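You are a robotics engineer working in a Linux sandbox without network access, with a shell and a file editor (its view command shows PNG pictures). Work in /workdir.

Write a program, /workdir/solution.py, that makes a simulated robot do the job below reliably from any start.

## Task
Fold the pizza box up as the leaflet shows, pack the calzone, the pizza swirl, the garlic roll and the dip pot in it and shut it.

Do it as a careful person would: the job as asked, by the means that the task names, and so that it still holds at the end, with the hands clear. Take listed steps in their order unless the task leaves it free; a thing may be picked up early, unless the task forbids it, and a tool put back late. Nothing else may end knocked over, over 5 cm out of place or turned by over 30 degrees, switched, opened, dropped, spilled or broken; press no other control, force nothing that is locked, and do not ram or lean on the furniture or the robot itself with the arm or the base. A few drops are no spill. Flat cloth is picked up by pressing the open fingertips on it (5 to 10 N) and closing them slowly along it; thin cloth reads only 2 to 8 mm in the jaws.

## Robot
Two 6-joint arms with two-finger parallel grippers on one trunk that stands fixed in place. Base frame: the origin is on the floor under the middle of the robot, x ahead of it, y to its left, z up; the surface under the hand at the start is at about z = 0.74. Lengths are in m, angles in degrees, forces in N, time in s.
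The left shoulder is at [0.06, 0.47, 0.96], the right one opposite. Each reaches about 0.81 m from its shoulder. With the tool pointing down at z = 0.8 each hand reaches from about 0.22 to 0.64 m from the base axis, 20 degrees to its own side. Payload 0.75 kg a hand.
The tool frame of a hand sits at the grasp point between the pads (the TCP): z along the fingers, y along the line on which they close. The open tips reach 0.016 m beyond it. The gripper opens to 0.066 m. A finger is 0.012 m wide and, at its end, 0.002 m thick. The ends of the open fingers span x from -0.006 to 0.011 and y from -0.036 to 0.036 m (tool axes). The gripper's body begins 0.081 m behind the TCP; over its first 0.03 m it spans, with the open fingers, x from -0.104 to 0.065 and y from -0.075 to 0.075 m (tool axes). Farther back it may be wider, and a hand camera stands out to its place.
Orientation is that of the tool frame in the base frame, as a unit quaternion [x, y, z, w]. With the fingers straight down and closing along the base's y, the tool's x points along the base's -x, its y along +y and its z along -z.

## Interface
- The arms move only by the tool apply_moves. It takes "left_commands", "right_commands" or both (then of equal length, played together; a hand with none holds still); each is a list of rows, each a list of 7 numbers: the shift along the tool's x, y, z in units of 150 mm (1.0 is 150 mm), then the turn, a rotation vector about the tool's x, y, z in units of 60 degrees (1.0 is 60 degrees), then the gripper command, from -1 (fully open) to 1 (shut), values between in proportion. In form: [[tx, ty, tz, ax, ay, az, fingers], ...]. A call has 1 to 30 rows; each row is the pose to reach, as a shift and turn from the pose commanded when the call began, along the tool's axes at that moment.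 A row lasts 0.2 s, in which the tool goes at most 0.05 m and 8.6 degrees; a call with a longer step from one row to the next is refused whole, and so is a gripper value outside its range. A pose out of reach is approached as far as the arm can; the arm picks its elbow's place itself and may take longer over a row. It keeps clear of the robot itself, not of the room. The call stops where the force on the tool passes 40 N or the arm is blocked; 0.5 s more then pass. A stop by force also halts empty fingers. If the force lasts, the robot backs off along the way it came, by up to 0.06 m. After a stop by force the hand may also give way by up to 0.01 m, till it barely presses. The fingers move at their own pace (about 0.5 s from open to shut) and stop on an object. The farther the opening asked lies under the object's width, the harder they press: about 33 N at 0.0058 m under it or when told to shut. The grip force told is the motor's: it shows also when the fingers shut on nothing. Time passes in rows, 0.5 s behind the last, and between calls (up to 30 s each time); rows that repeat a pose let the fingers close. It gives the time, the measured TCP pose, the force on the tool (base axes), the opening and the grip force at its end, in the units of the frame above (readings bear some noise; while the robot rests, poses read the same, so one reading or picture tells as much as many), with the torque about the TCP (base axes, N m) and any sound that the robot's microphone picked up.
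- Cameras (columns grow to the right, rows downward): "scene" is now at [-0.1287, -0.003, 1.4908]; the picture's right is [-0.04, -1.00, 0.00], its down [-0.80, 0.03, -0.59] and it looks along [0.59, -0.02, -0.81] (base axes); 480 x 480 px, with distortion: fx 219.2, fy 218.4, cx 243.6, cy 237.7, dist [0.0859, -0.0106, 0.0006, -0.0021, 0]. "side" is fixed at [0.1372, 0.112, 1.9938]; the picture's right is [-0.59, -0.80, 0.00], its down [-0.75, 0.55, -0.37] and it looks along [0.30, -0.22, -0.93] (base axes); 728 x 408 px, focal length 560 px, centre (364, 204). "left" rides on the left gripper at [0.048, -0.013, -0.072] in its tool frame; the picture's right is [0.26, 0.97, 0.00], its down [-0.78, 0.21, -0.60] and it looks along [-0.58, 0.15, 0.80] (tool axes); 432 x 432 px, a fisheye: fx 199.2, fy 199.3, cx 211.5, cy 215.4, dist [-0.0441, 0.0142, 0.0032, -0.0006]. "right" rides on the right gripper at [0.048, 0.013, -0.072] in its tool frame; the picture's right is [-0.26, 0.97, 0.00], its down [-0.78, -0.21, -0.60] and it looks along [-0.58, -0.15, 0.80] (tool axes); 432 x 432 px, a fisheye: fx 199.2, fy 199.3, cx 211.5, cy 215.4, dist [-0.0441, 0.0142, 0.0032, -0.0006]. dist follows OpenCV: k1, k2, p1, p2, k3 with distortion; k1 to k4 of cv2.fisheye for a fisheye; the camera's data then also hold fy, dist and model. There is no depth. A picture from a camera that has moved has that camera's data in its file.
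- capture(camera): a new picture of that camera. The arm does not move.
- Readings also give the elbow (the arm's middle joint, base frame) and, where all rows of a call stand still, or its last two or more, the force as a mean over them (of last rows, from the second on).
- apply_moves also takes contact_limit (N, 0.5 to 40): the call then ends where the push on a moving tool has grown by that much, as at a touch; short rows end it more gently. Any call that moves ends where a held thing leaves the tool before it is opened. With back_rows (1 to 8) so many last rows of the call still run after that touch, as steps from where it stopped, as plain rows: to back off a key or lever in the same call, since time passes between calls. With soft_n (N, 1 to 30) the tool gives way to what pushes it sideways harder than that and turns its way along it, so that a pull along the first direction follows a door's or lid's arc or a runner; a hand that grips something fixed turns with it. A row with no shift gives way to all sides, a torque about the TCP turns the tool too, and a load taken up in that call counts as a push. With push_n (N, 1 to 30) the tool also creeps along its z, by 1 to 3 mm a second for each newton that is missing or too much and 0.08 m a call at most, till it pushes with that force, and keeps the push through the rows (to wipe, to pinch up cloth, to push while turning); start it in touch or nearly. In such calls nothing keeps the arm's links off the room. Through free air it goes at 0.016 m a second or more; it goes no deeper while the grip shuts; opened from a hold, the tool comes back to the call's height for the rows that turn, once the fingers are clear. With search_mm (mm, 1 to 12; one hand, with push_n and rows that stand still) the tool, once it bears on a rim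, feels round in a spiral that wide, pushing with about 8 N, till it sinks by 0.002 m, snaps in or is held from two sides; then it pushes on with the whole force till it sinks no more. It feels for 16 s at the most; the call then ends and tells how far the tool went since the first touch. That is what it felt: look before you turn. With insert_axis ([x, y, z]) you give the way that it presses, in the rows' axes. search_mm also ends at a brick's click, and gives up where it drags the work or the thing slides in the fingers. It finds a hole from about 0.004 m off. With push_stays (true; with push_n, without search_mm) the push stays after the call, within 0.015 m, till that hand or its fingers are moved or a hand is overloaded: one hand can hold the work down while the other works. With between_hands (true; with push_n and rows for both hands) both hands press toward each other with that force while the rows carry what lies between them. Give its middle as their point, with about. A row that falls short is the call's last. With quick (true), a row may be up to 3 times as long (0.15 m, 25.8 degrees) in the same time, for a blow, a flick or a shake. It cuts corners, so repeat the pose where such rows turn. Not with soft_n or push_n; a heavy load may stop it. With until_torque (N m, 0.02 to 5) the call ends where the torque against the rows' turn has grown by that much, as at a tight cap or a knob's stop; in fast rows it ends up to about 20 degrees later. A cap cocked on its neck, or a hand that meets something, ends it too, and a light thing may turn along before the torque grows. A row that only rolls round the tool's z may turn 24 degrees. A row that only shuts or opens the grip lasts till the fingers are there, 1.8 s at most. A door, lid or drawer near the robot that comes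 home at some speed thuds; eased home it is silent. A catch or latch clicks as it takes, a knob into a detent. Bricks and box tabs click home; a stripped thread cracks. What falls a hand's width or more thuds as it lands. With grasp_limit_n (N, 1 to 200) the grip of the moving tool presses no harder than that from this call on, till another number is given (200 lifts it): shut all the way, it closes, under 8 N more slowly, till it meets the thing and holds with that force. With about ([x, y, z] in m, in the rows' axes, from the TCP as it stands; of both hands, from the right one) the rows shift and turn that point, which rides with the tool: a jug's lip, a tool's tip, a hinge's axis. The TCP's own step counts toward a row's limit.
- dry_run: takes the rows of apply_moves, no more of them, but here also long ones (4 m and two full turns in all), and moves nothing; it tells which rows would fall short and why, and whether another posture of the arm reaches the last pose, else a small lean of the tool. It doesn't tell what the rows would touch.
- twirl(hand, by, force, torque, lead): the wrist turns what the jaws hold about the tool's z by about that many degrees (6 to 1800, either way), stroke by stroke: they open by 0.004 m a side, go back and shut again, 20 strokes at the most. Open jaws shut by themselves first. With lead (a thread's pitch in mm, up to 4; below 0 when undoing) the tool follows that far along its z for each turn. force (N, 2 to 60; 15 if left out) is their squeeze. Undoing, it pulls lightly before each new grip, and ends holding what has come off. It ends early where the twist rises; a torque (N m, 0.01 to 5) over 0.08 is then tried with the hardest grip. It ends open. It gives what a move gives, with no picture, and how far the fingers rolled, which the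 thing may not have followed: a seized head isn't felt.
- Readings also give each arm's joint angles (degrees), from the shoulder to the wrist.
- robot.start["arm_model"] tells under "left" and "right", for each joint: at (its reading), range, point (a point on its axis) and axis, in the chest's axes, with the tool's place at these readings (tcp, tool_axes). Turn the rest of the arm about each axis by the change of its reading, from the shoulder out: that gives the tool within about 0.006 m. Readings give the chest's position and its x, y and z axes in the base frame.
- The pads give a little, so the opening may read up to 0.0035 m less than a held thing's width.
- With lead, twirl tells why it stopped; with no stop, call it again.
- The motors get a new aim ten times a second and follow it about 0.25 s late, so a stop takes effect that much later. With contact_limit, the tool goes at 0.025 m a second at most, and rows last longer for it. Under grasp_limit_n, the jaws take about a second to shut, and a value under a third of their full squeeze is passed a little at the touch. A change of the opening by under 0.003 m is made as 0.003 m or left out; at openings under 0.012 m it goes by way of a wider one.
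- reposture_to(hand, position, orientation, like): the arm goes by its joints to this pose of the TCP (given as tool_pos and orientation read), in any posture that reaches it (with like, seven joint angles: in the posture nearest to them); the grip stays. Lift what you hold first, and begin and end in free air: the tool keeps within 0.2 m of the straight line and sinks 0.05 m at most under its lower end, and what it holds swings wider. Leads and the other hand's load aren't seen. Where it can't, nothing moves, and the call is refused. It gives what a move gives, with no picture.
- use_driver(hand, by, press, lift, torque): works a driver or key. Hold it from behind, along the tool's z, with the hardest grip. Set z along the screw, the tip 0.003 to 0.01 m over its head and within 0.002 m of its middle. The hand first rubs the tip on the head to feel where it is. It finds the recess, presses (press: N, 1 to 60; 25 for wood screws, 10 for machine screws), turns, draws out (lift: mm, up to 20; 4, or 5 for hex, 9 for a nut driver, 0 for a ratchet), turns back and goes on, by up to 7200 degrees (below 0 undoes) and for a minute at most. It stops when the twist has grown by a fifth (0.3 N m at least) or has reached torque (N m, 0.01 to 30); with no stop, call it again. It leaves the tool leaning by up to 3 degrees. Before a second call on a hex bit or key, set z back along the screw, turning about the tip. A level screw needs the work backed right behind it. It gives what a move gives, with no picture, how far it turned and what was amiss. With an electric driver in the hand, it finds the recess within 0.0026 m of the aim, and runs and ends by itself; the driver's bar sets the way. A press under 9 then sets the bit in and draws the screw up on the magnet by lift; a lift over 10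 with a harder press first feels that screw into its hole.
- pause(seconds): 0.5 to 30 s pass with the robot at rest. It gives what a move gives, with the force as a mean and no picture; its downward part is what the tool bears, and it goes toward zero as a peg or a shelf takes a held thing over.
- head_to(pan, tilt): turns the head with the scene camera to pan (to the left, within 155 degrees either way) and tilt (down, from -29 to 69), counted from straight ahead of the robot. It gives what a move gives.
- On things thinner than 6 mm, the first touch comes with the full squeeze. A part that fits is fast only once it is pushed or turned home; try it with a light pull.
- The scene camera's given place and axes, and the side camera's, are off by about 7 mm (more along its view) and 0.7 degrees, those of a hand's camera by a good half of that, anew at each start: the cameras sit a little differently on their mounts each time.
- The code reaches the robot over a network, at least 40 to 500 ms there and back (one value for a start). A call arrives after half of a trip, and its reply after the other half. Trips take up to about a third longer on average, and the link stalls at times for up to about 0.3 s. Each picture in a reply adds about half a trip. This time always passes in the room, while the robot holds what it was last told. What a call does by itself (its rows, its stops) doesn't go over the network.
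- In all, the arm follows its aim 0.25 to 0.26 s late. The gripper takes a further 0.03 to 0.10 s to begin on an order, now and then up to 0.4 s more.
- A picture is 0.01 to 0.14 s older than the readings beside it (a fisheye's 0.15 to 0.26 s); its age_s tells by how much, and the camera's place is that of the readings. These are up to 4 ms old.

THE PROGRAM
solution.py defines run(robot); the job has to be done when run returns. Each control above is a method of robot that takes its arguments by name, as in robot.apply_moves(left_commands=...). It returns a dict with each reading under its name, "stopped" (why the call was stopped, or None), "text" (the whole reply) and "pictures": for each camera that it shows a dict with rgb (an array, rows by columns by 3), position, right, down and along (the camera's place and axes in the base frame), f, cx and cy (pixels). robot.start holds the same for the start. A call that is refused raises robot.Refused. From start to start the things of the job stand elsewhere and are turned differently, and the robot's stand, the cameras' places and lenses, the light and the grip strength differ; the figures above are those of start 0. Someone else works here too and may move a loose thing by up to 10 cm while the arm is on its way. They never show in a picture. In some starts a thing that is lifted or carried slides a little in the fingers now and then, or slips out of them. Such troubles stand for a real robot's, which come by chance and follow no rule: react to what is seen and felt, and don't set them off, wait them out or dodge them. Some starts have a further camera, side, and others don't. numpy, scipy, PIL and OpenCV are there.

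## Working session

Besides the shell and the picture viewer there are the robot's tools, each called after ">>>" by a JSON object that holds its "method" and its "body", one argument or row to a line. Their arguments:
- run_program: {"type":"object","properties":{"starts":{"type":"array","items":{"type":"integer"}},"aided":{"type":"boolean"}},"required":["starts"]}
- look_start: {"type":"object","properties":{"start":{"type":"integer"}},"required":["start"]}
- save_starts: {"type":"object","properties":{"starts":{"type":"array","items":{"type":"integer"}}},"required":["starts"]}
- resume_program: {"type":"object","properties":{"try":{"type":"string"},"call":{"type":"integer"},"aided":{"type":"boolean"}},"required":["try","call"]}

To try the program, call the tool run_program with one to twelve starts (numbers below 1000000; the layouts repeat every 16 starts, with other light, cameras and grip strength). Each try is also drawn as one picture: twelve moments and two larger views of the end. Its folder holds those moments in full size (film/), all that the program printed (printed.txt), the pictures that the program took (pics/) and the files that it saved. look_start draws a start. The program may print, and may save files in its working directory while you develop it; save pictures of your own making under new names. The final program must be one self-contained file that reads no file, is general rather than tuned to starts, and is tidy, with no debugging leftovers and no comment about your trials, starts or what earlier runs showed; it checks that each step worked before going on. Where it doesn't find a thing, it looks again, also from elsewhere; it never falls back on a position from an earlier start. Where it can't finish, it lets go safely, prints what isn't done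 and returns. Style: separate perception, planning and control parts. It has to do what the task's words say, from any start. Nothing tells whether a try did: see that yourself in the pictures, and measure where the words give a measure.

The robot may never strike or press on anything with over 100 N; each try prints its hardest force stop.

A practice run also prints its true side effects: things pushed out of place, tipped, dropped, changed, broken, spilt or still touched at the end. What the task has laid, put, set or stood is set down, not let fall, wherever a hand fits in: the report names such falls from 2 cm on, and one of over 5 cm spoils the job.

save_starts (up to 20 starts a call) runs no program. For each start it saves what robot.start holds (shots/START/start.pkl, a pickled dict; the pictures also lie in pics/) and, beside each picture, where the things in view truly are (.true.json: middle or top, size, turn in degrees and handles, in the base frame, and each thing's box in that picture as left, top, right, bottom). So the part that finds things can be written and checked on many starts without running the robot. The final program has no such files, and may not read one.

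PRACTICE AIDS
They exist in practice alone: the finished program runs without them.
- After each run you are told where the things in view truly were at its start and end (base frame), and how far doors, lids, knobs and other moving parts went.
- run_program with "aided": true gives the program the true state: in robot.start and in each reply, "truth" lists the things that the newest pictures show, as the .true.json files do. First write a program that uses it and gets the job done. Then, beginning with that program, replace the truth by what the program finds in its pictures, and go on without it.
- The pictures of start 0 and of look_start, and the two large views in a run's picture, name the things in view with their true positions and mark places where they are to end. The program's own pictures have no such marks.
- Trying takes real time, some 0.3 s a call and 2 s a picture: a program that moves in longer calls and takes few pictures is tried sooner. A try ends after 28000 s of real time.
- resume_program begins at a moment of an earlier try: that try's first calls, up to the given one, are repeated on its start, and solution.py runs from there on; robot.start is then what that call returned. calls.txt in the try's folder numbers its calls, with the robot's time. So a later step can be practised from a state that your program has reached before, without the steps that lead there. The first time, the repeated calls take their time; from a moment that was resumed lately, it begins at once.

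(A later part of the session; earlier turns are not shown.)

```bash
cd /workdir; python dev/log.py 098_start149 768 826 2>&1 | cut -c1-230 | head -80; sed -n '/^class Prise/,/^class Straddle/p' src/plans.py
```

```text
768 l5 292,-40,123 F-0,1,-5 w30/0 c1,-4,17 nS=90 FW=89 nFE=90 nBE=84 WT=93 fS=90 IW=86 fFE=90 fBE=86 box=354,-135,741,y4,t0 
769 l15 334,488,296 F6,0,2 w66/0 c-2,0,3 
770 r14 368,-469,135 F8,-1,-1 w66/0 c0,-5,2 
771 pause0.5 
773 r6 377,-470,28 F-2,1,4 w66/0 c0,-6,-2 
774 r2 377,-475,29 F5,-1,-6 w66/0 c2,-6,5 
775 r2 378,-473,30 F7,-1,-5 w66/0 c2,-4,4 
776 r2 378,-472,23 F-0,-1,3 w66/0 c-2,-4,-3 
777 r2 377,-473,23 F6,1,-6 w66/0 c1,-6,3 
778 r2 377,-474,24 F3,0,-6 w66/0 c1,-6,3 
779 r6 378,-474,18 F-1,3,26 w64/0 c-12,-6,-13 
780 r6 378,-475,18 F-2,1,27 w60/8 c-13,-5,-13 box=354,-137,742,y4,t0 
781 r4 377,-475,19 F1,-0,12 w60/8 c-8,-3,-7 FL=4 
782 r4 377,-475,19 F4,-1,11 w64/0 c-8,-2,-6 FL=1 box=353,-136,742,y4,t0 
783 r3 378,-475,18 F-5,1,21 w64/0 c-8,-4,-11 
784 r6 378,-475,18 F-4,1,24 w60/10 c-11,-5,-13 box=354,-138,742,y4,t0 
785 r1 378,-475,19 F5,-5,14 w60/10 c-10,3,-9 FL=4 
786 r1 377,-475,20 F4,-6,19 w59/12 c-13,5,-12 FL=6 
787 r1 377,-475,20 F8,-8,23 w59/12 c-19,5,-14 FL=8 
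788 r1 376,-475,20 F6,-7,24 w59/17 c-20,4,-15 FL=10 
789 r1 376,-475,21 F3,-7,25 w59/22 c-21,5,-16 FL=12 
790 r2 376,-475,22 F6,-8,26 w59/21 c-24,6,-17 FL=15 
791 r1 375,-475,23 F3,-8,27 w58/21 c-23,6,-17 FL=19 box=354,-138,741,y4,t0 
792 r1 374,-474,24 F-2,-9,34 w58/21 c-24,5,-20 FL=21 box=354,-137,741,y3,t0 
793 r2 374,-475,26 F4,4,1 w64/1 c0,0,0 FL=6 box=355,-137,741,y3,t0 STOP
794 r4 374,-477,28 F3,-1,-6 w66/0 c3,1,4 box=355,-137,742,y3,t0 
795 r3 374,-476,82 F-3,1,-6 w66/0 c6,-1,7 
796 r21 374,-484,189 F1,1,-6 w66/0 c5,-3,7 
797 pause0.5 
799 r23 375,-485,191 F-2,1,-1 w66/0 c3,-3,4 
800 pause0.5 
802 r2 378,-479,134 F1,-1,4 w66/0 c-1,0,-2 
803 pause0.5 
805 r5 380,-477,37 F1,1,2 w66/0 c-4,-3,-4 
806 r2 377,-477,35 F6,-1,-2 w66/0 c-2,-1,0 
807 r2 376,-476,35 F-3,-0,-6 w66/0 c6,-1,5 
808 r3 377,-477,23 F-4,0,3 w66/0 c1,0,-1 
809 r2 378,-476,23 F0,-0,-6 w66/0 c5,-1,6 
810 r6 377,-477,18 F-6,1,25 w66/0 c-7,-2,-11 
811 r6 378,-476,18 F-3,1,29 w60/8 c-8,-3,-11 box=355,-139,741,y4,t0 
812 r4 377,-476,19 F4,1,15 w60/7 c-8,-4,-7 FL=10 
813 r4 377,-477,19 F4,-1,14 w64/0 c-8,-2,-7 FL=8 box=354,-138,742,y4,t0 
814 r3 378,-477,18 F-4,2,22 w64/0 c-9,-4,-11 box=354,-138,741,y4,t0 
815 r6 378,-475,18 F-5,4,27 w59/9 c-11,-6,-13 box=355,-139,741,y4,t0 
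816 r1 377,-476,19 F6,-4,18 w59/10 c-11,5,-8 FL=11 
817 r1 376,-476,19 F4,-6,23 w59/13 c-15,7,-11 FL=14 
818 r1 376,-476,20 F2,-8,26 w59/12 c-18,9,-13 FL=16 
819 r1 376,-476,21 F5,-8,23 w58/16 c-23,8,-14 FL=18 
820 r1 376,-476,21 F8,-7,27 w58/21 c-25,8,-15 FL=20 
821 r2 374,-475,22 F7,-8,23 w58/22 c-22,8,-15 FL=23 box=355,-138,741,y3,t0 
822 r1 371,-476,22 F5,-9,23 w37/13 c-20,10,-15 FL=20 box=357,-128,742,y2,t0 
823 r1 371,-477,22 F2,-0,2 w37/0 c0,0,0 FL=7 box=358,-129,741,y2,t0 STOP
824 r4 374,-479,25 F-2,1,-5 w48/0 c5,-1,5 box=357,-126,741,y2,t0 
825 r3 376,-478,82 F-1,1,-6 w48/0 c4,-1,5 
826 r22 374,-488,189 F-0,1,-6 w66/0 c4,-1,7 
class Prise(Lever):
    """Levering a flat flap off the table, which needs a firm hand that is square to the crease."""

    OPTIONS = (0,)
    LEANS = (-1, 0.5, 2, 3.5, 5, 7, 9) + Lever.LEANS[4:]
    GRIP, PRESS, PUSH = 19.0, 32.0, 7.0

    def poses(self):
        return [], super().poses()[1][:-1]


class Overfold(Straddle):
    """Folding a flap far enough past upright for it to spring back to upright."""

    DEPTH, GOAL = 14.0, 146.0

    def way(self):
        return [self.gripping(angle, self.DEPTH, min(angle - 90, 50), 15 * ((angle - 85) / (self.GOAL - 85)) ** 2)
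                for angle in np.linspace(90, self.GOAL, 12)]

    def poses(self):
        return [], [self.hover(), self.gripping(80, self.DEPTH)] + self.way()[1::2]

    def footing(self):
        return [self.crease([10, 0, 0])]


class Ear(Manoeuvre):
    """The upright right hand on both faces of an ear, while the left one holds the blank down."""

    def __init__(self, box, option, name):
        super().__init__(box, option, name)
        crease = box.crease(name)
        self.up = np.sign(crease.R[2, 1])
        self.hinge, self.out = crease([0, self.up * 8.5, 0]), unit(crease.R[:, 0] * [1, 1, 0])
        self.goal = 163.0 if "front" in name else 175.0
        self.anchor = box.frame([-72 if name == "far front ear" else 72, 185, CARD])

    def aim(self, angle, width, roll=0.0, press=0.0):
        along = turn(-Z * self.up * angle) @ self.out
        R = turn(-Z * self.up * roll) @ pointing(-Z, np.cross(along, Z))
        return Aim.tip_at(self.hinge + along * (PANELS[self.name].length - 17), R, width, force=-Z * press)

    def hold(self):
        return Aim.tip_at(self.anchor, leaning(self.box, 28), 0)

    def poses(self):
        way = [self.aim(angle, 0) for angle in (-40, 0, 45, 90, 135, self.goal)]
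        return [self.hold()], [self.aim(-40, 24).shifted(Z * 20)] + way

    def footing(self):
        return [self.anchor]


class Scoop(Manoeuvre):
    """The lower finger of the open left hand lifts the front, while the right hand tips the box to let it under."""

    ACROSS, LIFT = -57.0, 62.0

    def finger(self, point, tilt):
        R = leaning(self.box, tilt, -90)
        return Aim.tip_at(point, R, OPEN, int(np.sign(R[:, 1] @ self.box.frame.R[:, 1])))

    def under(self, along, height):
        return self.finger(self.box.frame([self.ACROSS, along, height]), 42)

    def behind(self, wall, tilt=42):
        return self.finger(self.box.folded(front_wall=wall).placements()["front wall"]([self.ACROSS, 132.5, 0]), tilt)

    def extent(self):
        """How far the front reaches out."""
        at, back = self.box.placements(), self.box.frame.inverse()
        return max(back(at[name]([0, end, 0]))[1] for name, end in (("wall top", 148), ("inner wall", 201)))

    def way(self):
        """In front of the edge, under it, and on up towards the front wall."""
        edge = self.extent()
        return [self.under(edge + 21, 18), self.under(edge - 27, 16), self.under(edge - 41, min(34, edge - 128))]

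    def hover(self):
        return self.under(190, 110)

    def poses(self):
        left = [self.hover(), *self.way(), self.behind(45), self.behind(90)]
        return left, [Handle(self.box).held(lift).opened(26) for lift in (0, self.LIFT)]

    def footing(self):
        return [Handle(self.box).crease([4, 0, 0])]


class RollOver(Scoop):
    """One left fingertip behind the front wall and the other behind the inner wall, rolling both over the ears."""

    KEYS = [(45, 14, 30, 50, 0), (60, 14, 32, 52, 20), (75, 14, 32, 52, 50), (90, 16, 32, 50, 55), (90, 45, 32, 50, 58),
            (90, 70, 32, 42, 56), (90, 90, 33, 25), (90, 105, 34, 10), (90, 120, 35, 0), (90, 140, 37, 0)]
    AGAIN = [(90, 70, 20, 42), (90, 100, 14, 35), (90, 125, 12, 30), (90, 150, 12, 25)]

    def aim(self, wall, top, radius, tilt, width=None, share=1.0):
        """Without a given width, the jaws open just so far that the outer finger backs the front wall."""
        first = min(max(top / 2, top - 10), 90)
        at = self.box.folded(front_wall=wall, wall_top=first, inner_wall=top - first).placements()
        inner, hinge = at["inner wall"]([self.ACROSS, 151.3 + radius, 0]), at["front wall"]([self.ACROSS, 96.5, 0])
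        R = leaning(self.box, tilt, -90)
        side = -int(np.sign(R[:, 1] @ self.box.frame.R[:, 1]))
        across, normal = -side * R[:, 1], at["front wall"].R[:, 2]
        push = at["inner wall"].R[:, 2] * CREASE_MOMENT / (radius + 3) * share
        if width is not None:
            return Aim.tip_at(inner, R, width, side, push)
        width = (hinge - inner) @ normal / (across @ normal)
        lever = norm(inner + across * width - hinge) if tilt > 91 - wall else 46
        lack = CREASE_MOMENT * share - np.cross(inner - hinge, push) @ self.box.frame.R[:, 0]
        return Aim.tip_at(inner, R, width, side, push).pushing(normal * max(lack, 0) / lever,
                                                               hinge + at["front wall"].R[:, 1] * lever)

    def entry(self):
        """The shut fingers in front of the inner wall's free edge, and then under it."""
        first, edge = self.aim(*self.KEYS[0]), self.box.placements()["inner wall"]([self.ACROSS, 201, 0])
        return [Aim.tip_at(edge + self.box.frame.R @ [0, ahead, -17], first.frame.R, 0) for ahead in (20, -8)]

    def hover(self):
        return self.under(150, 125)

    def poses(self):
        entry = RollOver(self.box.folded(front_wall=45, curl=0), 0).entry()
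        left = [*entry, *[self.aim(*key) for key in self.KEYS[::2]], Seat(self.box, 0).around(10)]
        return left, [Handle(self.box).held().opened(26)]

    def states(self):
        return [self.box.folded(front_wall=min(self.box.angles["front wall"], 45))]


class Seat(Manoeuvre):
    """Squeezing the rolled wall until its tabs find their slots, and pressing them in from above."""

    def around(self, width):
        R = leaning(self.box, 0, -90)
        side = int(np.sign(R[:, 1] @ self.box.frame.R[:, 1]))
        return Aim.tip_at(self.box.frame([Scoop.ACROSS, 99, 9]), R, width, side)

    def on_top(self):
        """The shut right fingers on the wall's far end, leaning away from the left hand."""
        return Aim.tip_at(self.box.frame([72, 94, 54]), leaning(self.box, -40, 180), 0)

    def hover(self):
        return self.on_top().shifted(self.box.frame.R @ [0, -90, 70])


class LidLift(Manoeuvre):
    """The right hand on the flap, creasing the back wall and the lid, while the left one holds the base.

    The keys are angles of the back wall, the lid and the flap, and the seconds for which they are held.
    """

    DEPTH = 18.0
    KEYS = [(0, 0, 70, 0), (30, 8, 50, 0), (60, 8, 25, 0), (91, 8, 5, 0), (91, 38, -15, 10), (88, 22, -40, 0), (60, 16, -35, 0), (44, 15, -5, 0)]

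    def aim(self, wall, lid, flap):
        return Straddle(self.box.folded(back_wall=wall, lid=lid), 0, "flap").gripping(flap, self.DEPTH)

    def start(self):
        """The angles at which the flap is taken: it is pinched more upright than it stands where the table is near."""
        angles, raised = self.box.angles, self.box.raised()
        return angles["back wall"], angles["lid"], max(angles["flap"], max(75 - raised, 45) - raised), 0

    def hover(self):
        """Upright over the lid's end."""
        flat = Straddle(self.box.folded(back_wall=0, lid=0), 0, "flap")
        return flat.standing(70, 0, OPEN, 110).shifted(self.box.crease("flap").p - flat.crease.p)

    def hold(self):
        return Aim.tip_at(self.box.frame([-30, 20, CARD]), leaning(self.box, 38, -90), 0)

    def poses(self):
        return [self.hold()], [self.aim(*key[:3]) for key in self.KEYS]

    def states(self):
        return [self.box.folded(back_wall=wall, lid=lid) for wall, lid, _, _ in self.KEYS[:2]]


class FlapFold(LidLift):
    """Creasing the flap of the raised lid."""

    KEYS = [(40, 14, 10, 0), (45, 12, 60, 0), (35, 5, 129, 10), (44, 15, 76, 0)]

    def states(self):
        return [self.box]


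class Wing(FlapFold):
    """The right hand on both faces of a wing, from the raised lid's end.

    As the wing nears the lid, the hand slants away from the flap and draws the lid up against the wing's push.
    """

    OPTIONS, GOAL = (0, 180), 154.0

    def aim(self, angle, width):
        drawn = {name: np.interp(angle, [90, 140], [self.box.angles[name], goal]) for name, goal in (("back wall", 42), ("lid", 26))}
        box, slant = self.box.folded(**drawn), np.interp(angle, [60, 135], [0, 30])
        crease, end = box.crease(self.name), -box.placements()["lid"].R[:, 1]
        out = crease.R @ turn(-Y * angle) @ X
        R = pointing(-end * cos(slant) - out * sin(slant), np.cross(end, out)) @ turn(Z * self.option)
        return Aim.tip_at(crease.p + end * 39 + out * 26, R, width)

    def hover(self):
        return self.aim(self.box.angles[self.name], OPEN).backed(80)

    def poses(self):
        return [self.hold()], [self.aim(0, OPEN).backed(80), self.aim(0, 50), *[self.aim(angle, 0) for angle in np.linspace(15, self.GOAL, 10)]]


class Closing(Manoeuvre):
    """The right hand pushes the lid over and then backs the box; the left one tucks the flap in."""

    TUCK = [(70, 80), (71, 92), (72, 102), (73, 112), (77, 112), (80, 110)]

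    def hold(self):
        return Aim.tip_at(self.box.frame([-35, 93, 51.5]), leaning(self.box, 38, -90), 0)

    def hover(self):
        return self.hold().backed(90)

    def on_lid(self, wall, lid):
        point = self.box.folded(back_wall=wall, lid=lid).placements()["lid"]([20, -239, 0])
        return Aim.tip_at(point, self.box.frame.R @ turn(X * np.interp(wall, [40, 90], [65, 55])) @ DOWN, 0)

    def backstop(self, gap, rise=0.0):
        return Aim.tip_at(self.box.frame([-15, -98 - gap, 40 + rise]), self.box.frame.R @ turn(X * 50) @ DOWN, 0)

    def corner(self, lid, flap, tilt=None, width=None):
        """One left fingertip on the lid and the other on the flap, or else with the given tilt and opening."""
        at = self.box.folded(back_wall=90, lid=lid, flap=flap).placements()
        upper = at["lid"]([-15, -295, 0])
        if tilt is None:
            span = (at["flap"]([-15, -350, 0]) - upper) @ self.box.frame.R
            tilt, width = atan2(-span[2], span[1]), norm(span)
        R = leaning(self.box, tilt, -90)
        return Aim.tip_at(upper, R, width, int(np.sign(-R[:, 1] @ self.box.frame.R[:, 1])))

    def poses(self):
        left = [self.hold(), self.corner(69, 74, 8, 62).shifted(Z * 40), self.corner(73, 112), self.corner(90, 90, 8, 62)]
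        return left, [self.on_lid(*key) for key in ((42, 14), (65, 14), (90, 14), (90, 68))] + [self.backstop(1), self.backstop(30, 40)]


def holding(tilt, bank=0.0):
    """The tool's frame from the foot of a piece of food, heading along x, with the fingertips just off the ground."""
    R = turn(X * bank) @ turn(-Y * tilt) @ DOWN
    lowest = min((R @ [x, y, 16])[2] for x in (-6, 11) for y in (-30, 30))
    return Frame(R, -(R @ [2.5, 0, 8]) * [1, 1, 0] + Z * (0.5 - lowest))


class Packing(Manoeuvre):
    """The left hand setting the food down; each slot has its place in the box, the tool's heading and its tilt."""

    SLOTS = {"calzone": (-38, 24, 0, 20), "pizza swirl": (35, 36, 10, 20),
             "garlic roll": (35, -30, 15, 31), "dip pot": (-32, -50, 15, 31)}

    def slot(self, food):
        across, along, heading, _ = self.SLOTS[food]
        return self.box.frame @ Frame(turn(Z * (heading - 90)), [across, along, CARD])

    def aim(self, food, hold):
        """A hand that leans far is righted a little, to keep its camera above the other pieces."""
        excess = max(0, atan2(hold.R[0, 2], -hold.R[2, 2]) - 35)
        return Aim(self.slot(food) @ Frame(turn(Y * excess), Z * (1 + 20 * sin(excess))) @ hold, 0)

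    def hover(self):
        return Aim.tip_at(self.box.frame([0, 70, 130]), leaning(self.box, 10), OPEN)

    def poses(self):
        aims = [self.aim(food, holding(slot[3])).opened(56) for food, slot in self.SLOTS.items()]
        return aims + [aim.shifted(Z * 70) for aim in aims], []


@dataclass
class Picking:
    """The left hand round a piece of food, leaning as it will in the box."""

    place: Frame
    hold: Frame
    margin: float = 0.0

    def aim(self):
        return Aim(self.place @ self.hold, OPEN)

    def hover(self):
        return self.aim().backed(70).shifted(Z * 20)


# ---------------------------------------------------------------------------
# Planning: where on the table a manoeuvre is done
# ---------------------------------------------------------------------------


class Planner:
    """Rates places for the box, given as rows of x, y and yaw, by the least margin in millimetres that they leave."""

    AMPLE = 25.0

    def __init__(self, room, shoulders):
        self.room, self.shoulders = room, shoulders

    @staticmethod
    def carried(points, places, anchored=True):
        """Points of a box at the origin, for the box at each place."""
        points, angle = np.reshape(points, (-1, 3)), np.radians(places[:, 2:])
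        x = np.cos(angle) * points[:, 0] - np.sin(angle) * points[:, 1] + places[:, :1] * anchored
        y = np.sin(angle) * points[:, 0] + np.cos(angle) * points[:, 1] + places[:, 1:2] * anchored
        return np.stack([x, y, np.broadcast_to(points[:, 2], x.shape)], -1)

    @staticmethod
    def reach(shoulder, wrists, fingers, jaws, least=Manoeuvre.BEND):
        """The margin to the stretched and the folded arm and to the wrist's limits; `jaws` is None if they may flip."""
        def dot(a, b):
            return (a * b).sum(-1)

        def angle(a, b, axis):
            return np.abs(np.degrees(np.arctan2(dot(np.cross(a, b), axis), dot(a, b))))

        away = wrists - shoulder
        level, distance = np.hypot(away[..., 0], away[..., 1]), np.linalg.norm(away, axis=-1)
        slope = link_slopes(away)[1]
        forearm = away * [1, 1, 0] * (np.cos(slope) / level)[..., None] + Z * np.sin(slope)[..., None]
        bend, pitch = np.degrees(np.arccos(np.clip(dot(forearm, fingers), -1, 1))), np.cross(forearm, fingers)
        margins = [585 - distance, distance - 230, 3 * (bend - least), 3 * (126 - bend), 150 - angle(np.cross(Z, away), pitch, forearm)]
        return np.minimum.reduce(margins + ([] if jaws is None else [2 * (170 - angle(pitch, jaws, fingers))]))

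    def clearance(self, points):
        """The margin to the room; a lack of it weighs much more than one of reach."""
        clearance = self.room.clearance(points)
        return 5 + np.minimum(clearance, 5 * clearance)

    def parts(self, manoeuvre, places):
        corners = [frame(np.c_[PANELS[name].outline, np.zeros(len(PANELS[name].outline))])
                   for box in manoeuvre.states() for name, frame in box.placements().items()]
        footing = manoeuvre.footing() + [manoeuvre.box.frame([x, y, 0]) for x in (-70, 70) for y in (-140, 70)]
        parts = [self.clearance(self.carried(np.vstack(corners), places)), self.room.support(self.carried(footing, places)) + 10]
        for shoulder, aims in zip(self.shoulders, manoeuvre.poses()):
            if aims:
                parts.append(self.clearance(self.carried([aim.hull() for aim in aims], places)))
                fingers, jaws = (self.carried([aim.frame.R[:, i] for aim in aims], places, False) for i in (2, 1))
                wrists = self.carried([aim.backed(WRIST).frame.p for aim in aims], places)
                parts.append(self.reach(shoulder, wrists, fingers, None if isinstance(manoeuvre, Ear) else jaws, manoeuvre.BEND))
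        return np.array([part.min(1) for part in parts])

    def margins(self, kind, name, box, places):
        """For each option of a kind of manoeuvre, the margin at each place."""
        origin = replace(box, frame=Frame(p=Z * TABLE))
        return np.array([self.parts(kind(origin, option, name), places).min(0) for option in kind.OPTIONS])

    def rate(self, work, box, places):
        return np.min([self.margins(kind, name, box, places).max(0) for kind, name in work], 0)

    def manoeuvre(self, kind, name, box, goal=None):
        """The manoeuvre for the box where it is, with the first option that leaves ample margin there and at a goal, or the best."""
        margins = self.margins(kind, name, box, np.array([box.place, (goal or box).place])).min(1)
        return kind(box, kind.OPTIONS[np.minimum(margins, self.AMPLE).argmax()], name)

    def best_place(self, work, box, may_turn=True):
        """The box at the best place for a list of manoeuvres, and the margin there."""
        yaws = range(-36, 37, 6) if may_turn else [box.yaw]
        places = np.stack(np.meshgrid(range(240, 501, 20), range(-380, -39, 20), yaws), -1).reshape(-1, 3)
        for steps in (np.array([7, 7, 2 * may_turn]), None):
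            margins = self.rate(work, box, places)
            merit = np.minimum(margins, 1.8 * self.AMPLE) - np.linalg.norm((places - box.place) * [1, 1, 3], axis=1) / 25
            best = merit.argmax()
            if steps is not None:
                places = places[best] + steps * np.stack(np.meshgrid(*[np.arange(-2, 3)] * 3), -1).reshape(-1, 3)
        return box.at(places[best]), margins[best]

    @staticmethod
    def above(points, things, radius):
        """How far points stay beside or above upright cylinders with these tops."""
        apart = points[..., None, :] - things
        return np.maximum(np.hypot(apart[..., 0], apart[..., 1]) - radius, apart[..., 2]).min(-1)

    def headroom(self, aims, box):
        """For each aim, how far the hand stays from the room and above the box."""
        hulls, rim = np.array([aim.hull() for aim in aims]), placed(box, Edges.PANEL[::3], Edges.POINT[::3])
        return np.minimum(self.above(hulls, rim, 35), self.room.clearance(hulls)).min(-1)

    def picking(self, food, places, box):
        """The way to take a piece of food that is in reach and clear of the platform, the box and the other pieces."""
        place, shoulder, least = places[food], self.shoulders[0], Packing.SLOTS[food][3]
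        heading = atan2(*(place.p - shoulder)[1::-1])
        if food == "calzone":
            heading += (place.yaw - heading + 90) % 180 - 90
        rim = placed(box, Edges.PANEL[::3], Edges.POINT[::3])
        others = np.array([Z * -1e3] + [other.p + Z * 24 for name, other in places.items() if name != food])

        def plan(swing, tilt, bank):
            picking = Picking(Frame(turn(Z * (heading + swing)), place.p), holding(tilt, bank))
            aims = picking.aim(), picking.hover()
            hull, axes = aims[0].hull(), np.array([aim.frame.R for aim in aims])
            reach = self.reach(shoulder, np.array([aim.backed(WRIST).frame.p for aim in aims]), axes[..., 2], axes[..., 1])
            margins = [reach, self.room.surroundings(hull) + 5, self.above(hull, others, 25), self.above(hull, rim, 8), [10]]
            return replace(picking, margin=np.concatenate(margins).min() - 0.05 * abs(swing) - 0.1 * (tilt - least) + 0.25 * bank)

        swings = (0, -10, 10) if food == "calzone" else range(-60, 61, 15)
        options = product(swings, range(least, 48, 3), (0, -6, -12, -18))
        return max((plan(*option) for option in options), key=lambda picking: picking.margin)


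def overviews(arm, box, name):
    """Aims high above a crease, from which the hand's camera looks both ways along it."""
    crease = box.crease(name)
    away = (crease([25, 0, 0]) - arm.shoulder) * [1, 1, 0]
    point = (arm.shoulder + away * min(1, 540 / norm(away))) * [1, 1, 0] + Z * (TABLE + 190)
    found = []
    for heading in (90, 270):
        for offset in (0, 20, -20):
            aim = Aim(Frame(turn(Z * (crease.yaw + heading + offset)) @ DOWN, point), OPEN)
            q = arm.posture(aim.frame)
            if q is not None and abs(q[5]) < 170:
                found.append((-abs(q[5] - arm.wanted[5]), aim))
                break
    return [aim for _, aim in sorted(found, key=lambda item: item[0])]


def lookout(arm, point):
    """An aim from which the hand's camera looks down on a point, or as near to that as the arm reaches."""
    away = (point - arm.shoulder) * [1, 1, 0]
    over = (arm.shoulder + unit(away) * np.clip(norm(away) - 10, 260, 545)) * [1, 1, 0] + Z * (TABLE + 155)
    return Aim(Frame(turn(Z * atan2(away[1], away[0])) @ DOWN, over), OPEN)


def calibration_poses(arm, blank, room, count=10):
    """Tool frames from which a hand's camera sees the blank, in postures as unlike each other as can be."""
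    random, found = np.random.default_rng(1), []
    along, lean = ((-220, 60), (-30, 30)) if arm.name == "right" else ((-40, 100), (-50, 5))
    for _ in range(20000):
        target = blank.frame([random.uniform(-30, 30), random.uniform(*along), 0])
        R = turn(X * random.uniform(*lean)) @ turn(Y * random.uniform(-30, 25)) @ turn(Z * random.uniform(-150, 150)) @ DOWN
        sight = R @ arm.seat.R[:, 2]
        aim = Aim(Frame(R, target + sight / sight[2] * random.uniform(200, 260) - R @ arm.seat.p), OPEN)
        if (sight[2] < -0.6 and aim.hull()[:, 2].min() > TABLE + 105 and room.clearance(aim.hull()).min() > 60
                and 270 < norm(aim.backed(WRIST).frame.p - arm.shoulder) < 560):
            q = arm.posture(aim.frame)
            if q is not None and 18 < q[4] < 115 and abs(q[3]) < 90 and abs(q[5]) < 160:
                found.append((q, aim))
        if len(found) == 120:
            break
    if len(found) < count:
        raise Failure(f"the {arm.name} hand cannot look at the blank")
    postures, chosen = np.array([q for q, _ in found]) / [15, 15, 20, 25, 20, 60], [0]
    while len(chosen) < count:
        chosen.append(int(np.linalg.norm(postures[:, None] - postures[chosen], axis=2).min(1).argmax()))
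    return [found[i][1] for i in sorted(chosen, key=lambda i: postures[i, 5])]
```

```bash
cd /workdir; cat src/control.py
```

```text
from plans import *

# ---------------------------------------------------------------------------
# Control: the arms
# ---------------------------------------------------------------------------

JOINT_STIFFNESS = np.array([58, 345, 295, 13, 48, 36.0])
JOINT_FRICTION = np.array([0.25, 0.15, 0.37, 0.3, 0.22, 0.3])


class Arm:
    """One arm, in true coordinates.

    `zero` holds the calibrated errors of the joint readings. Commands lead the wanted joint angles
    by the friction lag of each joint and by the give that the wanted wrench causes.
    """

    def __init__(self, robot, name):
        self.robot, self.name, self.reply = robot, name, robot.start
        chest = Frame(np.array(robot.start["chest axes"]).T, 1000 * np.array(robot.start["chest position"]))
        self.kin = Kinematics(robot.start["arm_model"][name], Frame(p=chest.p))
        self.shoulder = self.kin.points[1]
        self.zero, self.mount = np.zeros(6), Frame()
        self.seat = self.reading.inverse() @ stated_frame(robot.start["pictures"][name])
        self.sag = np.array([0, -0.35, 0, 0, 0, 0])
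        self.engaged, self.adrift, self.clicks = False, False, 0
        self.restart(self.width)

    def restart(self, width, commanded=None):
        """Go on from the measured pose, which after a stop is also the commanded one."""
        self.commanded = commanded or self.reading
        self.wanted = self.joints
        self.lead = np.zeros(6)
        self.aim = Aim(self.frame, width)

    def calibrate(self, zero, mount):
        self.zero, self.mount = zero, mount
        self.aim = replace(self.aim, frame=self.kin.forward(self.wanted + zero))

    def call(self, control, **arguments):
        self.reply = getattr(self.robot, control)(**arguments)
        self.clicks += str(self.reply.get("heard")).count("click")

    def sensed(self, key):
        return self.reply[f"{self.name}_{key}"]

    @property
    def reading(self):
        return Frame(Rotation.from_quat(self.sensed("orientation")).as_matrix(),
                     1000 * np.array(self.sensed("tool_pos")))

    @property
    def joints(self):
        return self.kin.inverse(self.reading, np.array(self.sensed("joint angles"))[Kinematics.JOINTS])[0]

    @property
    def frame(self):
        return self.kin.forward(self.joints + self.zero)

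    @property
    def width(self):
        return 1000 * self.sensed("grip_width")

    @property
    def force(self):
        return np.array(self.reply.get(f"{self.name}_mean force", self.sensed("ft_force")))

    def contact_force(self):
        """The force on the tool after a move, less what the friction of shoulder and elbow adds to the reading."""
        falling, rising = self.lag
        shoulder, elbow = ((2 * self.lead - falling - rising) / (rising - falling))[1:3].clip(-1, 1)
        return self.force - 6 * shoulder * Z - 6.5 * elbow * unit((self.aim.frame.p - self.shoulder) * [1, 1, 0])

    @property
    def load(self):
        """For each joint, its load relative to the usual one; only the shoulder's varies much."""
        tool, points, _ = self.kin.chain(self.wanted)
        levers = np.hypot(*(np.array([points[2], points[4], tool.p]) - self.shoulder)[:, :2].T)
        return np.array([1, levers @ [0.75, 0.85, 0.4] / 610, 1, 1, 1, 1])

    @property
    def lag(self):
        """How far each joint stays behind its command when falling and when rising."""
        load = self.load
        return self.sag * load + np.outer([-1, 1], JOINT_FRICTION + [0, 0.48 * load[1], 0, 0, 0, 0])

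    def tip(self, side=0):
        return self.frame(fingertip(side, self.width))

    def solve(self, path, q=None):
        """The aims and joint readings along a path, closer where a joint turns fast; None if the arm cannot follow."""
        q = (self.wanted if q is None else q) + self.zero
        aims, angles, ahead = [replace(self.aim, frame=self.kin.forward(q))], [], path[::-1]
        while ahead:
            following, reached = self.kin.inverse(ahead[-1].frame, q)
            if reached and np.abs(following - q).max() < 20:
                q = following
                aims.append(ahead.pop())
                angles.append(q - self.zero)
                continue
            between = aims[-1].way_to(ahead[-1], 0.5, 0.15)
            if len(between) < 2:
                return None
            ahead.append(between[len(between) // 2 - 1])
        return aims[1:], angles

    def posture(self, frame):
        """The joint readings for a tool frame with the elbow up and the wrist bent down, or None."""
        away = frame(-WRIST * Z) - self.shoulder
        upper, forearm = np.degrees(link_slopes(away))
        q = np.array([atan2(away[1], away[0]) * self.kin.axes[0][2], 78.8 - upper, 11.2 + upper - forearm, 0, 0, 0])
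        pitch = np.cross(self.kin.forward(q).R[:, 2], frame.R[:, 2])
        for joint, column, wanted in ((3, 1, pitch), (4, 2, frame.R[:, 2]), (5, 1, frame.R[:, 1])):
            tool, _, axes = self.kin.chain(q)
            q[joint] = atan2(np.cross(tool.R[:, column], wanted) @ axes[joint], tool.R[:, column] @ wanted)
        q, reached = self.kin.inverse(frame, q)
        return q - self.zero if reached else None

    def flight(self, aim, start):
        """The aims and joint readings on a way joint by joint, no lower or farther ahead than its ends; None if out of reach."""
        goal, first = self.posture(aim.frame), self.kin.forward(start + self.zero)
        if goal is None:
            return None
        shares = np.linspace(0, 1, 2 + int(max(np.abs(goal - start).max() / 7, norm(aim.frame.p - first.p) / 40)))[1:]
        angles = [start + (goal - start) * s for s in shares]
        for i, q in enumerate(angles):
            frame = self.kin.forward(q + self.zero)
            shift = (X * min(0, max(aim.frame.p[0], first.p[0]) + 20 - frame.p[0])
                     + Z * max(0, min(aim.frame.p[2], first.p[2]) - frame.p[2]))
            if norm(shift) > 5:
                angles[i] = self.kin.inverse(frame.shifted(shift), q + self.zero)[0] - self.zero
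        return [Aim(self.kin.forward(q + self.zero), aim.width) for q in angles], angles

    def fly(self, aim):
        flight = self.flight(aim, self.wanted)
        if flight is None:
            raise Failure(f"the {self.name} arm cannot reach {np.round(aim.frame.p)}")
        self.play(*flight, 0)

    def move(self, *aims, step=25, swing=6, hold=1, **options):
        """Go through the aims on straight lines."""
        path = []
        for aim in aims:
            path += (path[-1] if path else self.aim).way_to(aim, step, swing)
        way = self.solve(path)
        if way is None:
            raise Failure(f"the {self.name} arm cannot reach {np.round(aims[-1].frame.p)}")
        self.play(*way, hold, **options)

    def reach(self, *aims, **options):
        """Move to a point in free air and get there exactly."""
        self.move(*aims, **options)
        self.learn()
        self.settle()

    def grip(self, width, rows=4, **options):
        self.move(replace(self.aim, width=width), hold=rows, **options)

    def wait(self, seconds):
        self.call("pause", seconds=seconds)

    def play(self, path, angles, hold, **options):
        rows, self.travel = [], np.zeros(6)
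        for aim, q in zip(path, angles):
            change, self.wanted = q - self.wanted, q
            self.travel = np.where(change * self.travel < 0, 0, self.travel) + change
            lag = np.where(change < 0, *self.lag)
            self.lead = self.lead + np.clip(np.abs(change) / 0.15, 0, 1) * (lag - self.lead)
            rows.append(self.row(aim))
        self.aim = path[-1]
        self.send(rows + rows[-1:] * hold, **options)

    def row(self, aim):
        give = np.degrees(self.kin.jacobian(self.wanted + self.zero)[1].T @ aim.wrench / JOINT_STIFFNESS)
        return Aim(self.kin.forward(self.wanted + self.lead + give), aim.width)

    def send(self, rows, **options):
        """Play commands. A stop for a thing that left the fingers is passed over: holds are checked by the opening."""
        stops = 0
        while rows:
            steps = []
            for row in rows:
                steps += (steps[-1] if steps else Aim(self.commanded, row.width)).way_to(row, 48, 8.3)
            batch, rows, back = steps[:30], steps[30:], self.commanded.inverse()
            commands = [[*(back @ row.frame).p / 150, *turn_vector((back @ row.frame).R) / 60,
                         float(np.clip(1 - 2 * row.width / OPEN, -1, 1))] for row in batch]
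            self.call("apply_moves", **{f"{self.name}_commands": commands}, **options)
            self.commanded, stop = batch[-1].frame, self.reply["stopped"] or ""
            slip = re.search(r"row (\d+).*held thing left", stop)
            short = self.short_row()
            if slip and stops < 4:
                self.commanded, rows, stops = self.reading, batch[min(int(slip[1]), len(batch)) - 1:] + rows, stops + 1
            elif stop:
                self.restart(batch[-1].width)
                raise Failure(f"the {self.name} arm {stop}")
            elif short:
                self.commanded, self.adrift = batch[min(short, len(batch)) - 1].frame, True
                if norm(self.commanded.p - (batch + rows)[-1].frame.p) > 8:
                    self.restart(batch[-1].width, self.commanded)
                    raise Failure(f"the {self.name} arm fell short")
                return

    def short_row(self):
        """The number of the row that fell short in the last call, or None."""
        found = re.search(r"as far as the arm can: row (\d+)", self.reply["text"])
        return found and int(found[1])

    def realign(self):
        """After a row that fell short, make the robot's commanded pose the one that is kept here."""
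        if self.adrift:
            with suppress(self.robot.Refused):
                self.call("reposture_to", hand=self.name, position=list(self.commanded.p / 1000),
                          orientation=list(Rotation.from_matrix(self.commanded.R).as_quat()), like=list(self.sensed("joint angles")))
                self.adrift = False

    def learn(self):
        """Learn the joints' sag from a move through free air."""
        surprise = self.lead + self.wanted - self.joints - np.where(self.travel < 0, *self.lag)
        self.sag += 0.4 * surprise / self.load * ((np.abs(self.travel) > 0.3) & (np.abs(surprise) < 2))
        self.travel = np.zeros(6)

    def settle(self, tries=2, tolerance=0.8):
        """Nudge the joints that fell short."""
        for _ in range(tries):
            error = self.aim.frame.inverse() @ self.frame
            if self.short_row() or norm(error.p) < tolerance and norm(turn_vector(error.R)) < 0.4:
                break
            short = self.wanted - self.joints
            lead = self.lead + short
            lead = np.where(short > 0, np.maximum(lead, self.lag[1]), np.minimum(lead, self.lag[0]))
            self.lead = self.lead + np.clip(np.abs(short) / 0.15, 0, 1) * (lead - self.lead)
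            self.send([self.row(self.aim)] * 2)

    def rest(self):
        """Take the lead out of the command, so that the arm does not creep on while it stands."""
        self.lead = self.lag.mean(0)
        self.send([self.row(self.aim)])

    def shoot(self):
        """A picture from the hand's camera, taken at rest."""
        self.wait(0.5)
        picture = self.robot.capture(camera=self.name)["pictures"][self.name]
        return Shot(picture, self.kin, self.kin.inverse(stated_frame(picture) @ self.seat.inverse(), self.joints)[0], self.seat)

    def view(self):
        shot = self.shoot()
        return View(shot.picture, shot.frame(self.zero, self.mount))
```

```bash
cd /workdir; for d in runs/09[5-8]_start*; do echo "== $d"; python - "$d" <<'E'
import sys,re,subprocess
d=sys.argv[1]
try: L=open(d+'/detail.txt').read().splitlines()
except Exception: sys.exit()
out=[];stop=''
for l in L:
    if 'STOP' in l:
        m=re.search(r'at (\d+) N',l); stop='!'+(m[1] if m else '?')
    m=re.search(r'lever from (\d+) (\w+) (\S+) d (.*)',l)
    if m:
        out.append(f"{m[2]}:{m[3]}{stop}[{m[1]}]"); stop=''
print(' '.join(o for o in out if o.startswith('FL')))
print(' '.join(re.sub(r'\[\d+\]','',o) for o in out if not o.startswith('FL')))
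E
done 2>&1 | cut -c1-330
```

```text
== runs/095_start96


== runs/096_start96


== runs/097_start96


== runs/098_start144
FL:0>48>23[578] FL:23>88>46[615] FL:46>77>46[640] FL:46>77>46[658]
fS:0>39>18 fS:18>58>31 fS:31>110>61 nS:0>40>18 nS:18>59>31 nS:31>116>66
== runs/098_start145
FL:0>12>0!40[571] FL:0>18>4!40[602] FL:4>51>26[633] FL:26>91>45[671]
fS:0>42>19 fS:19>51>26 fS:26>64>34 fS:34>110>60 nS:0>40>18 nS:18>59>31 nS:31>88>43 nS:43>118>68
== runs/098_start146
FL:0>31>12!?[691] FL:12>60>31[728] FL:31>121>70[758]
fS:0>17>4 fS:4>36>16 fS:16>46>22 fS:22>55>29 fS:29>111>59 nS:0>20>4 nS:4>22>5!40 nS:5>40>18 nS:18>60>32 nS:32>117>67
== runs/098_start148
FL:0>50>25[624] FL:25>79>44[659] FL:44>125>68[688]
fS:0>42>20 fS:20>55>28 fS:28>70>39 fS:38>85>43 fS:43>121>69 nS:0>40>18 nS:18>58>30 nS:30>102>51
== runs/098_start149
FL:-0>21>6!40[772] FL:6>23>7!53[804] FL:7>20>7!41[834] FL:7>20>7!40[864] FL:7>23>9!40[894] FL:9>21>8!40[923] FL:8>22>8!40[953] FL:8>27>8!40[982] FL:8>25>9[1013] FL:9>35>13[1043] FL:13>13>13[1080] FL:13>14>14[1099] FL:14>63>33[1134] FL:33>125>67[1164]
fS:0>17>3 fS:3>20>5!40 fS:5>37>16 fS:16>48>24 fS:24>56>29 fS:29>107>55 nS:0>18>5!40 nS:5>21>6!40 nS:6>40>18 nS:18>59>31 nS:31>115>66
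== runs/098_start151
FL:0>17>3!40[594] FL:3>53>27[625] FL:27>80>44[662] FL:44>125>72[691]
fS:0>43>20 fS:20>57>30 fS:30>76>42 fS:42>121>70 nS:0>41>18 nS:18>59>31 nS:31>92>46 nS:46>68>46 nS:46>119>68
== runs/098_start152
FL:0>25>8!43[580] FL:8>50>25[612] FL:25>98>49[650]
fS:0>41>19 fS:19>59>31 fS:31>117>67 nS:0>43>20 nS:20>62>33 nS:33>119>68
== runs/098_start153
FL:0>47>23[620] FL:23>90>44[657] FL:44>130>74[684]
fS:0>41>19 fS:19>55>28 fS:28>92>45 fS:45>113>64 nS:0>41>19 nS:19>60>32 nS:32>93>45 nS:45>123>71
== runs/098_start154
FL:0>21>5!40[596] FL:5>55>28[628] FL:28>99>50[665]
fS:0>42>19 fS:19>60>32 fS:32>118>65 nS:0>41>19 nS:19>62>33 nS:33>119>68
== runs/098_start156
FL:0>49>24!43[608] FL:24>98>48[645]
fS:0>42>19 fS:19>59>31 fS:31>71>39 fS:39>114>66 nS:0>43>20 nS:20>63>33 nS:33>93>46 nS:46>120>65
```

```bash
cd /workdir; sed -n '1,/^class Prise/p' src/plans.py; cat src/devjob.py; cat dev/log.py
```

```text
from food import *

# ---------------------------------------------------------------------------
# Planning: the tool's poses in each manoeuvre
# ---------------------------------------------------------------------------

OPEN = 66.0
DOWN = np.diag([-1.0, 1.0, -1.0])
CREASE_MOMENT = 140.0
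FINGER = ((2, 16), (10, -10), (18, -35), (25, -48), (32, -60))
HAND = np.array([(x, y, z) for x in (-28, 28) for y in (-75, 75) for z in (-81, -125)]
                + [(-104, y, z) for y in (-22, 22) for z in (-81, -125)]
                + [(65, y, z) for y in (-20, 20) for z in (-60, -100)]
                + [(x, y, -225) for x in (-40, 40) for y in (-40, 40)], float)


def fingertip(side=0, width=0.0):
    """The end of a finger's inner face in the tool frame; side 0 is between the two."""
    return np.array([2.5, side * width / 2, 16.0])


@dataclass
class Aim:
    """A tool frame, a jaw opening, and the wrench to exert there (about the TCP, N and N m)."""

    frame: Frame
    width: float
    wrench: np.ndarray = field(default_factory=lambda: np.zeros(6))

    @staticmethod
    def tip_at(point, R, width, side=0, force=(0, 0, 0)):
        return Aim(Frame(R, point - R @ fingertip(side, width)), width).pushing(force, point)

    def pushing(self, force, point=None):
        lever = self.frame.R @ fingertip() if point is None else point - self.frame.p
        return replace(self, wrench=self.wrench + np.r_[force, np.cross(lever / 1000, force)])

    def twisting(self, torque):
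        return replace(self, wrench=self.wrench + np.r_[0, 0, 0, self.frame.R[:, 2] * torque])

    def shifted(self, shift):
        return Aim(self.frame.shifted(shift), self.width)

    def backed(self, distance):
        return self.shifted(-distance * self.frame.R[:, 2])

    def opened(self, width):
        return Aim(self.frame, width)

    def hull(self):
        fingers = [(2.5, side * (self.width / 2 + out), z) for side in (-1, 1) for out, z in FINGER]
        return self.frame(np.r_[fingers, HAND])

    def way_to(self, other, step, swing):
        shift, vector = other.frame.p - self.frame.p, turn_vector(other.frame.R @ self.frame.R.T)
        count = max(1, math.ceil(norm(shift) / step), math.ceil(norm(vector) / swing))
        return [Aim(Frame(turn(vector * s) @ self.frame.R, self.frame.p + shift * s),
                    self.width + (other.width - self.width) * s,
                    self.wrench + (other.wrench - self.wrench) * s)
                for s in np.arange(1, count + 1) / count]


def pointing(z, y):
    """Tool axes with the fingers along z, closing along y."""
    z = unit(z)
    y = unit(y - z * (y @ z))
    return np.c_[np.cross(y, z), y, z]


def leaning(box, tilt, roll=0.0):
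    """The tool leaning towards the box's front; unrolled, it closes across the box with its camera below."""
    return box.frame.R @ turn(-X * tilt) @ pointing(-Z, X) @ turn(Z * roll)


class Manoeuvre:
    """The poses of one piece of work on a box; `option` is one of the ways in which it can be done.

    The wrist has to stay bent by `BEND`, since the force readings are wild where it is straight.
    """

    OPTIONS, BEND = (0,), 7

    def __init__(self, box, option, name=None):
        self.box, self.option, self.name = box, option, name

    def poses(self):
        """The aims that the left and the right arm pass through."""
        return [], []

    def footing(self):
        """Points that need the table under them."""
        return []

    def states(self):
        """The shapes that the box takes on the table."""
        return [self.box]


class Slide(Manoeuvre):
    """Both open fingertips of the right hand on the base, to drag the blank."""

    def aim(self):
        return Aim.tip_at(self.box.frame([0, -10, CARD]), leaning(self.box, 0, 180), OPEN)

    def hover(self):
        return self.aim().shifted(Z * 100)

    def poses(self):
        return [], [self.aim()]


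class Straddle(Manoeuvre):
    """The right hand astride a crease, slanted along it: the inner finger on the parent panel's side."""

    OPTIONS = (0, 10, -10, 20, -20)

    def __init__(self, box, option, name, along=0.0):
        super().__init__(box, option, name)
        self.crease, self.length = box.crease(name) @ Frame(p=Y * along), PANELS[name].length
        self.outer = 1 if name.startswith("near") else -1

    def orientation(self, lean):
        return self.crease.R @ turn(-Y * lean) @ turn(-X * self.option) @ pointing(-Z, self.outer * X)

    def standing(self, inside, lean, width, height=0.0, force=np.zeros(3), share=0.0):
        """The inner fingertip on the parent panel; the outer one bears a share of the force."""
        point = self.crease([-inside, 0, CARD / 2 + height])
        aim = Aim.tip_at(point, self.orientation(lean), width, -self.outer, force * (1 - share))
        return aim.pushing(force * share, aim.frame(fingertip(self.outer, width)))

    def on_flap(self, angle, radius, lean, width, side, press=0.0):
        """One fingertip on its face of the flap (side 1 is the outer one)."""
        point = self.crease(turn(-Y * angle) @ [radius, 0, -side * CARD / 2])
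        return Aim.tip_at(point, self.orientation(lean), width, side * self.outer, -Z * press)

    def gripping(self, angle, depth, lean=None, press=0.0):
        """The flap between the jaws; where the tool leans less than the flap, the jaws part just enough."""
        lean = angle - 90 if lean is None else lean
        gap = (depth + 5) * sin(angle - 90 - lean)
        aim = self.on_flap(angle, self.length - depth, lean, CARD + gap, 1, press)
        return aim if gap > 1 else replace(aim, width=0)

    def hover(self):
        return self.standing(18, 0, OPEN, 116)

    def poses(self):
        return [], [self.gripping(90, 20).opened(26)]


class Handle(Straddle):
    """The grip that steadies the box while its front is folded: on the near side, leaning away from the left hand."""

    OPTIONS = (20,)

    def __init__(self, box, option=20, name="near side"):
        super().__init__(box, option, name, 58)

    def held(self, lift=0.0):
        return self.gripping(90, 20).shifted(Z * lift)


class Lever(Straddle):
    """Levering a raised flap farther up, with this grip, press on the pivot and push along the panel."""

    BEND = 15
    LEANS = (0, 2.5, 5, 8, 11, 14, 18, 22, 26, 30)
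    GRIP, PRESS, PUSH = 9.0, 20.0, 4.0

    def reach(self, angle):
        """How far the flap's edge lies beyond the crease."""
        return self.length * cos(angle) + CARD / 2 * sin(angle)

    def poses(self):
        return [], [self.hover(), *[self.standing(18, lean, OPEN - lean / 2) for lean in (0, 14, 22, 30)]]

    def footing(self):
        return [self.crease([-18, 0, 0]), self.crease([self.length + 2, 0, 0])]


class Prise(Lever):
from job import *
from aided import *
import traceback
class Dev(Job):
    def note(self,*a):
        with open('detail.txt','a') as f: print('%d t%.0f'%(self.robot.calls,self.robot.clock),*a,file=f)
    def keep(self,kind,*data):
        with open('data.pkl','ab') as f: pickle.dump((kind,self.robot.calls,*data),f)
    def look(self,views):
        t=truebox(self.robot); cr=[n for k in self.box.unsure for n in(CURL if k=='curl' else[k])]; before=self.box
        self.keep('look',[(v.picture,v.frame) for v in views],self.box,t)
        super().look(views)
        e=self.box.place-t.place; e[2]=(e[2]+180)%360-180
        bad=norm(e*[1,1,3])>14 or any(abs(self.box.angles[n]-t.angles[n])>14 for n in cr)
        self.note('look',len(views),'at',t.place,'moved',t.place-before.place,'err',e,*['%s %.0f(%+.0f)'%(SHORT[TN.get(n,n)],t.angles[n],self.box.angles[n]-t.angles[n]) for n in cr],'BAD'*bad)
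    def see_food(self,view,middle,reach):
        T={n:self.robot.truth[n] for n in FOODS if n in self.robot.truth}
        P={n:Frame(turn(Z*t['yaw']),[1000*t['centre'][0],1000*t['centre'][1],1000*t['foot_top_z'][0]]) for n,t in T.items()}
        self.keep('foods',view.picture,view.frame,middle,reach,self.room,self.box,P,T)
        seen=super().see_food(view,middle,reach)
        self.note('foods',*['%s %s e%.0f'%(n[:3],p.p.round(),norm(p.p-P[n].p) if n in P else -1) for n,p in seen.items()]); return seen
    def lies_ready(self,food,plan):
        t=self.robot.truth[food]; r=super().lies_ready(food,plan); t=self.robot.truth[food]
        self.keep('ready',self.robot.log[-1][3]['pictures']['left'],self.left.zero,self.left.mount,food,plan,self.room,t,self.left.reply)
        self.note('ready',food,r,'off %.0f'%norm(1000*np.array(t['centre'][:2])-plan.place.p[:2])); return r
    def carry_food(self,plan,goal):
        r=super().carry_food(plan,goal)
        if not r: print('LOST',self.robot.calls)
        return r
    def lever(self,plan):
        a=truebox(self.robot); c=self.robot.calls
        try: super().lever(plan)
        finally:
            b=truebox(self.robot); top=max([0]+[t.get('now',0) for cc,n,k,r in self.robot.log if cc>c for t in r.get('truth') or [] if t['name'].endswith(TN[plan.name])])
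            self.note('lever from %d %s %.0f>%.0f>%.0f'%(c,SHORT[TN[plan.name]],a.angles[plan.name],top,b.angles[plan.name]),'d %.0f %.0f %.0f'%tuple(b.place-a.place))
    def station(self,work):
        g=self.better_place(work)
        if g is not None: self.note('station',work[0][0].__name__,self.box.place,'->',g.place)
        super().station(work)
def drive(robot,resume=None,until=99,cls=Dev,fresh=False,step=None,tries=3):
    spy=Spy(robot)
    if resume: job,first=restore(spy,'/workdir/runs/'+resume); job.__class__=cls
    else: job,first=cls(spy),0
    if fresh:
        spy.calls=fresh
        for a in job.arms: a.reply=robot.start; a.restart(a.width)
        job.box=truebox(spy)
    job.food=getattr(job,'food',{}); job.filled=getattr(job,'filled',False); job.doubts=getattr(job,'doubts',{}); job.misses=0
    for a in job.arms: a.adrift=getattr(a,'adrift',False)
    if step is not None: first=step
    try:
        for k,(label,step) in enumerate(job.steps()):
            if k<first: continue
            if k>=until: break
            for attempt in range(tries):
                try: step(); break
                except Failure as e:
                    where=[f.name for f in traceback.extract_tb(e.__traceback__)][1:4]
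                    job.note('FAIL',label,e,where,spy.state()); print('FAIL',label,spy.calls,str(e)[:70],where[-1])
                    job.clear()
                    if attempt==tries-1: return
            job.note(spy.state()); job.note('done',label); checkpoint(spy,(job,k+1),str(k+1))
            if k==0 and not resume: job.keep('room',job.room,job.box,job.eye,job.scene().picture); checkpoint(spy,(job,k+1),str(k+1))
        else: job.clear()
    except Exception: print(traceback.format_exc()[-900:])
    finally:
        spy._w=[]; spy.show('END '+label)
        spy.log=[(c,n,k,{a:b for a,b in r.items() if a not in('pictures','arm_model')}) for c,n,k,r in spy.log]; spy.save()
import sys,pickle; sys.path.insert(0,'/workdir/src')
from harness import *
run,a,b=sys.argv[1],int(sys.argv[2]),int(sys.argv[3]); keys=sys.argv[4].split(',') if len(sys.argv)>4 else None
log=pickle.load(open(f'/workdir/runs/{run}/log.pkl','rb')); T={}; last={}; C={}
def rd(r,h): return Frame(Rotation.from_quat(r[h+'_orientation']).as_matrix(),1000*np.array(r[h+'_tool_pos']))
for c,n,k,r in log:
    for t in r.get('truth') or []: T[SHORT.get(t['name'].replace('pizza box ',''),t['name'])]=t
    for h in('left','right'):
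        if h not in C: C[h]=rd(r,h)
        if h+'_commands' in k: w=np.array(k[h+'_commands'][-1]); C[h]=rd(r,h) if r.get('stopped') else C[h]@Frame(turn(60*w[3:6]),150*w[:3])
    if not a<=c<=b or n=='capture':continue
    h='left' if 'left_commands' in k else 'right' if 'right_commands' in k else None
    s=''
    if h:
        p=1000*np.array(r[h+'_tool_pos']); s='%s%d %d,%d,%d F%s w%.0f/%.0f'%(h[0],len(k[h+'_commands']),p[0],p[1],p[2]-740,','.join('%.0f'%v for v in r.get(h+'_mean force',r[h+'_ft_force'])),1000*r[h+'_grip_width'],r[h+'_finger_force'])
        s+=' c%d,%d,%d'%tuple(np.round(C[h].p-p))
    else: s=n+str(k.get('seconds',''))
    cur={q:round(t['now']) for q,t in T.items() if 'now' in t and (not keys or q in keys)}; t=T['pizza box']; cur['box']='%d,%d,%d,y%d,t%d'%(*[round(1000*v) for v in t['centre']],(t['yaw']+360)%360-180,t['tilt'])
    print(c,s,*['%s=%s'%(q,v) for q,v in cur.items() if last.get(q,0)!=v],'STOP' if r.get('stopped') else ''); last=cur
```

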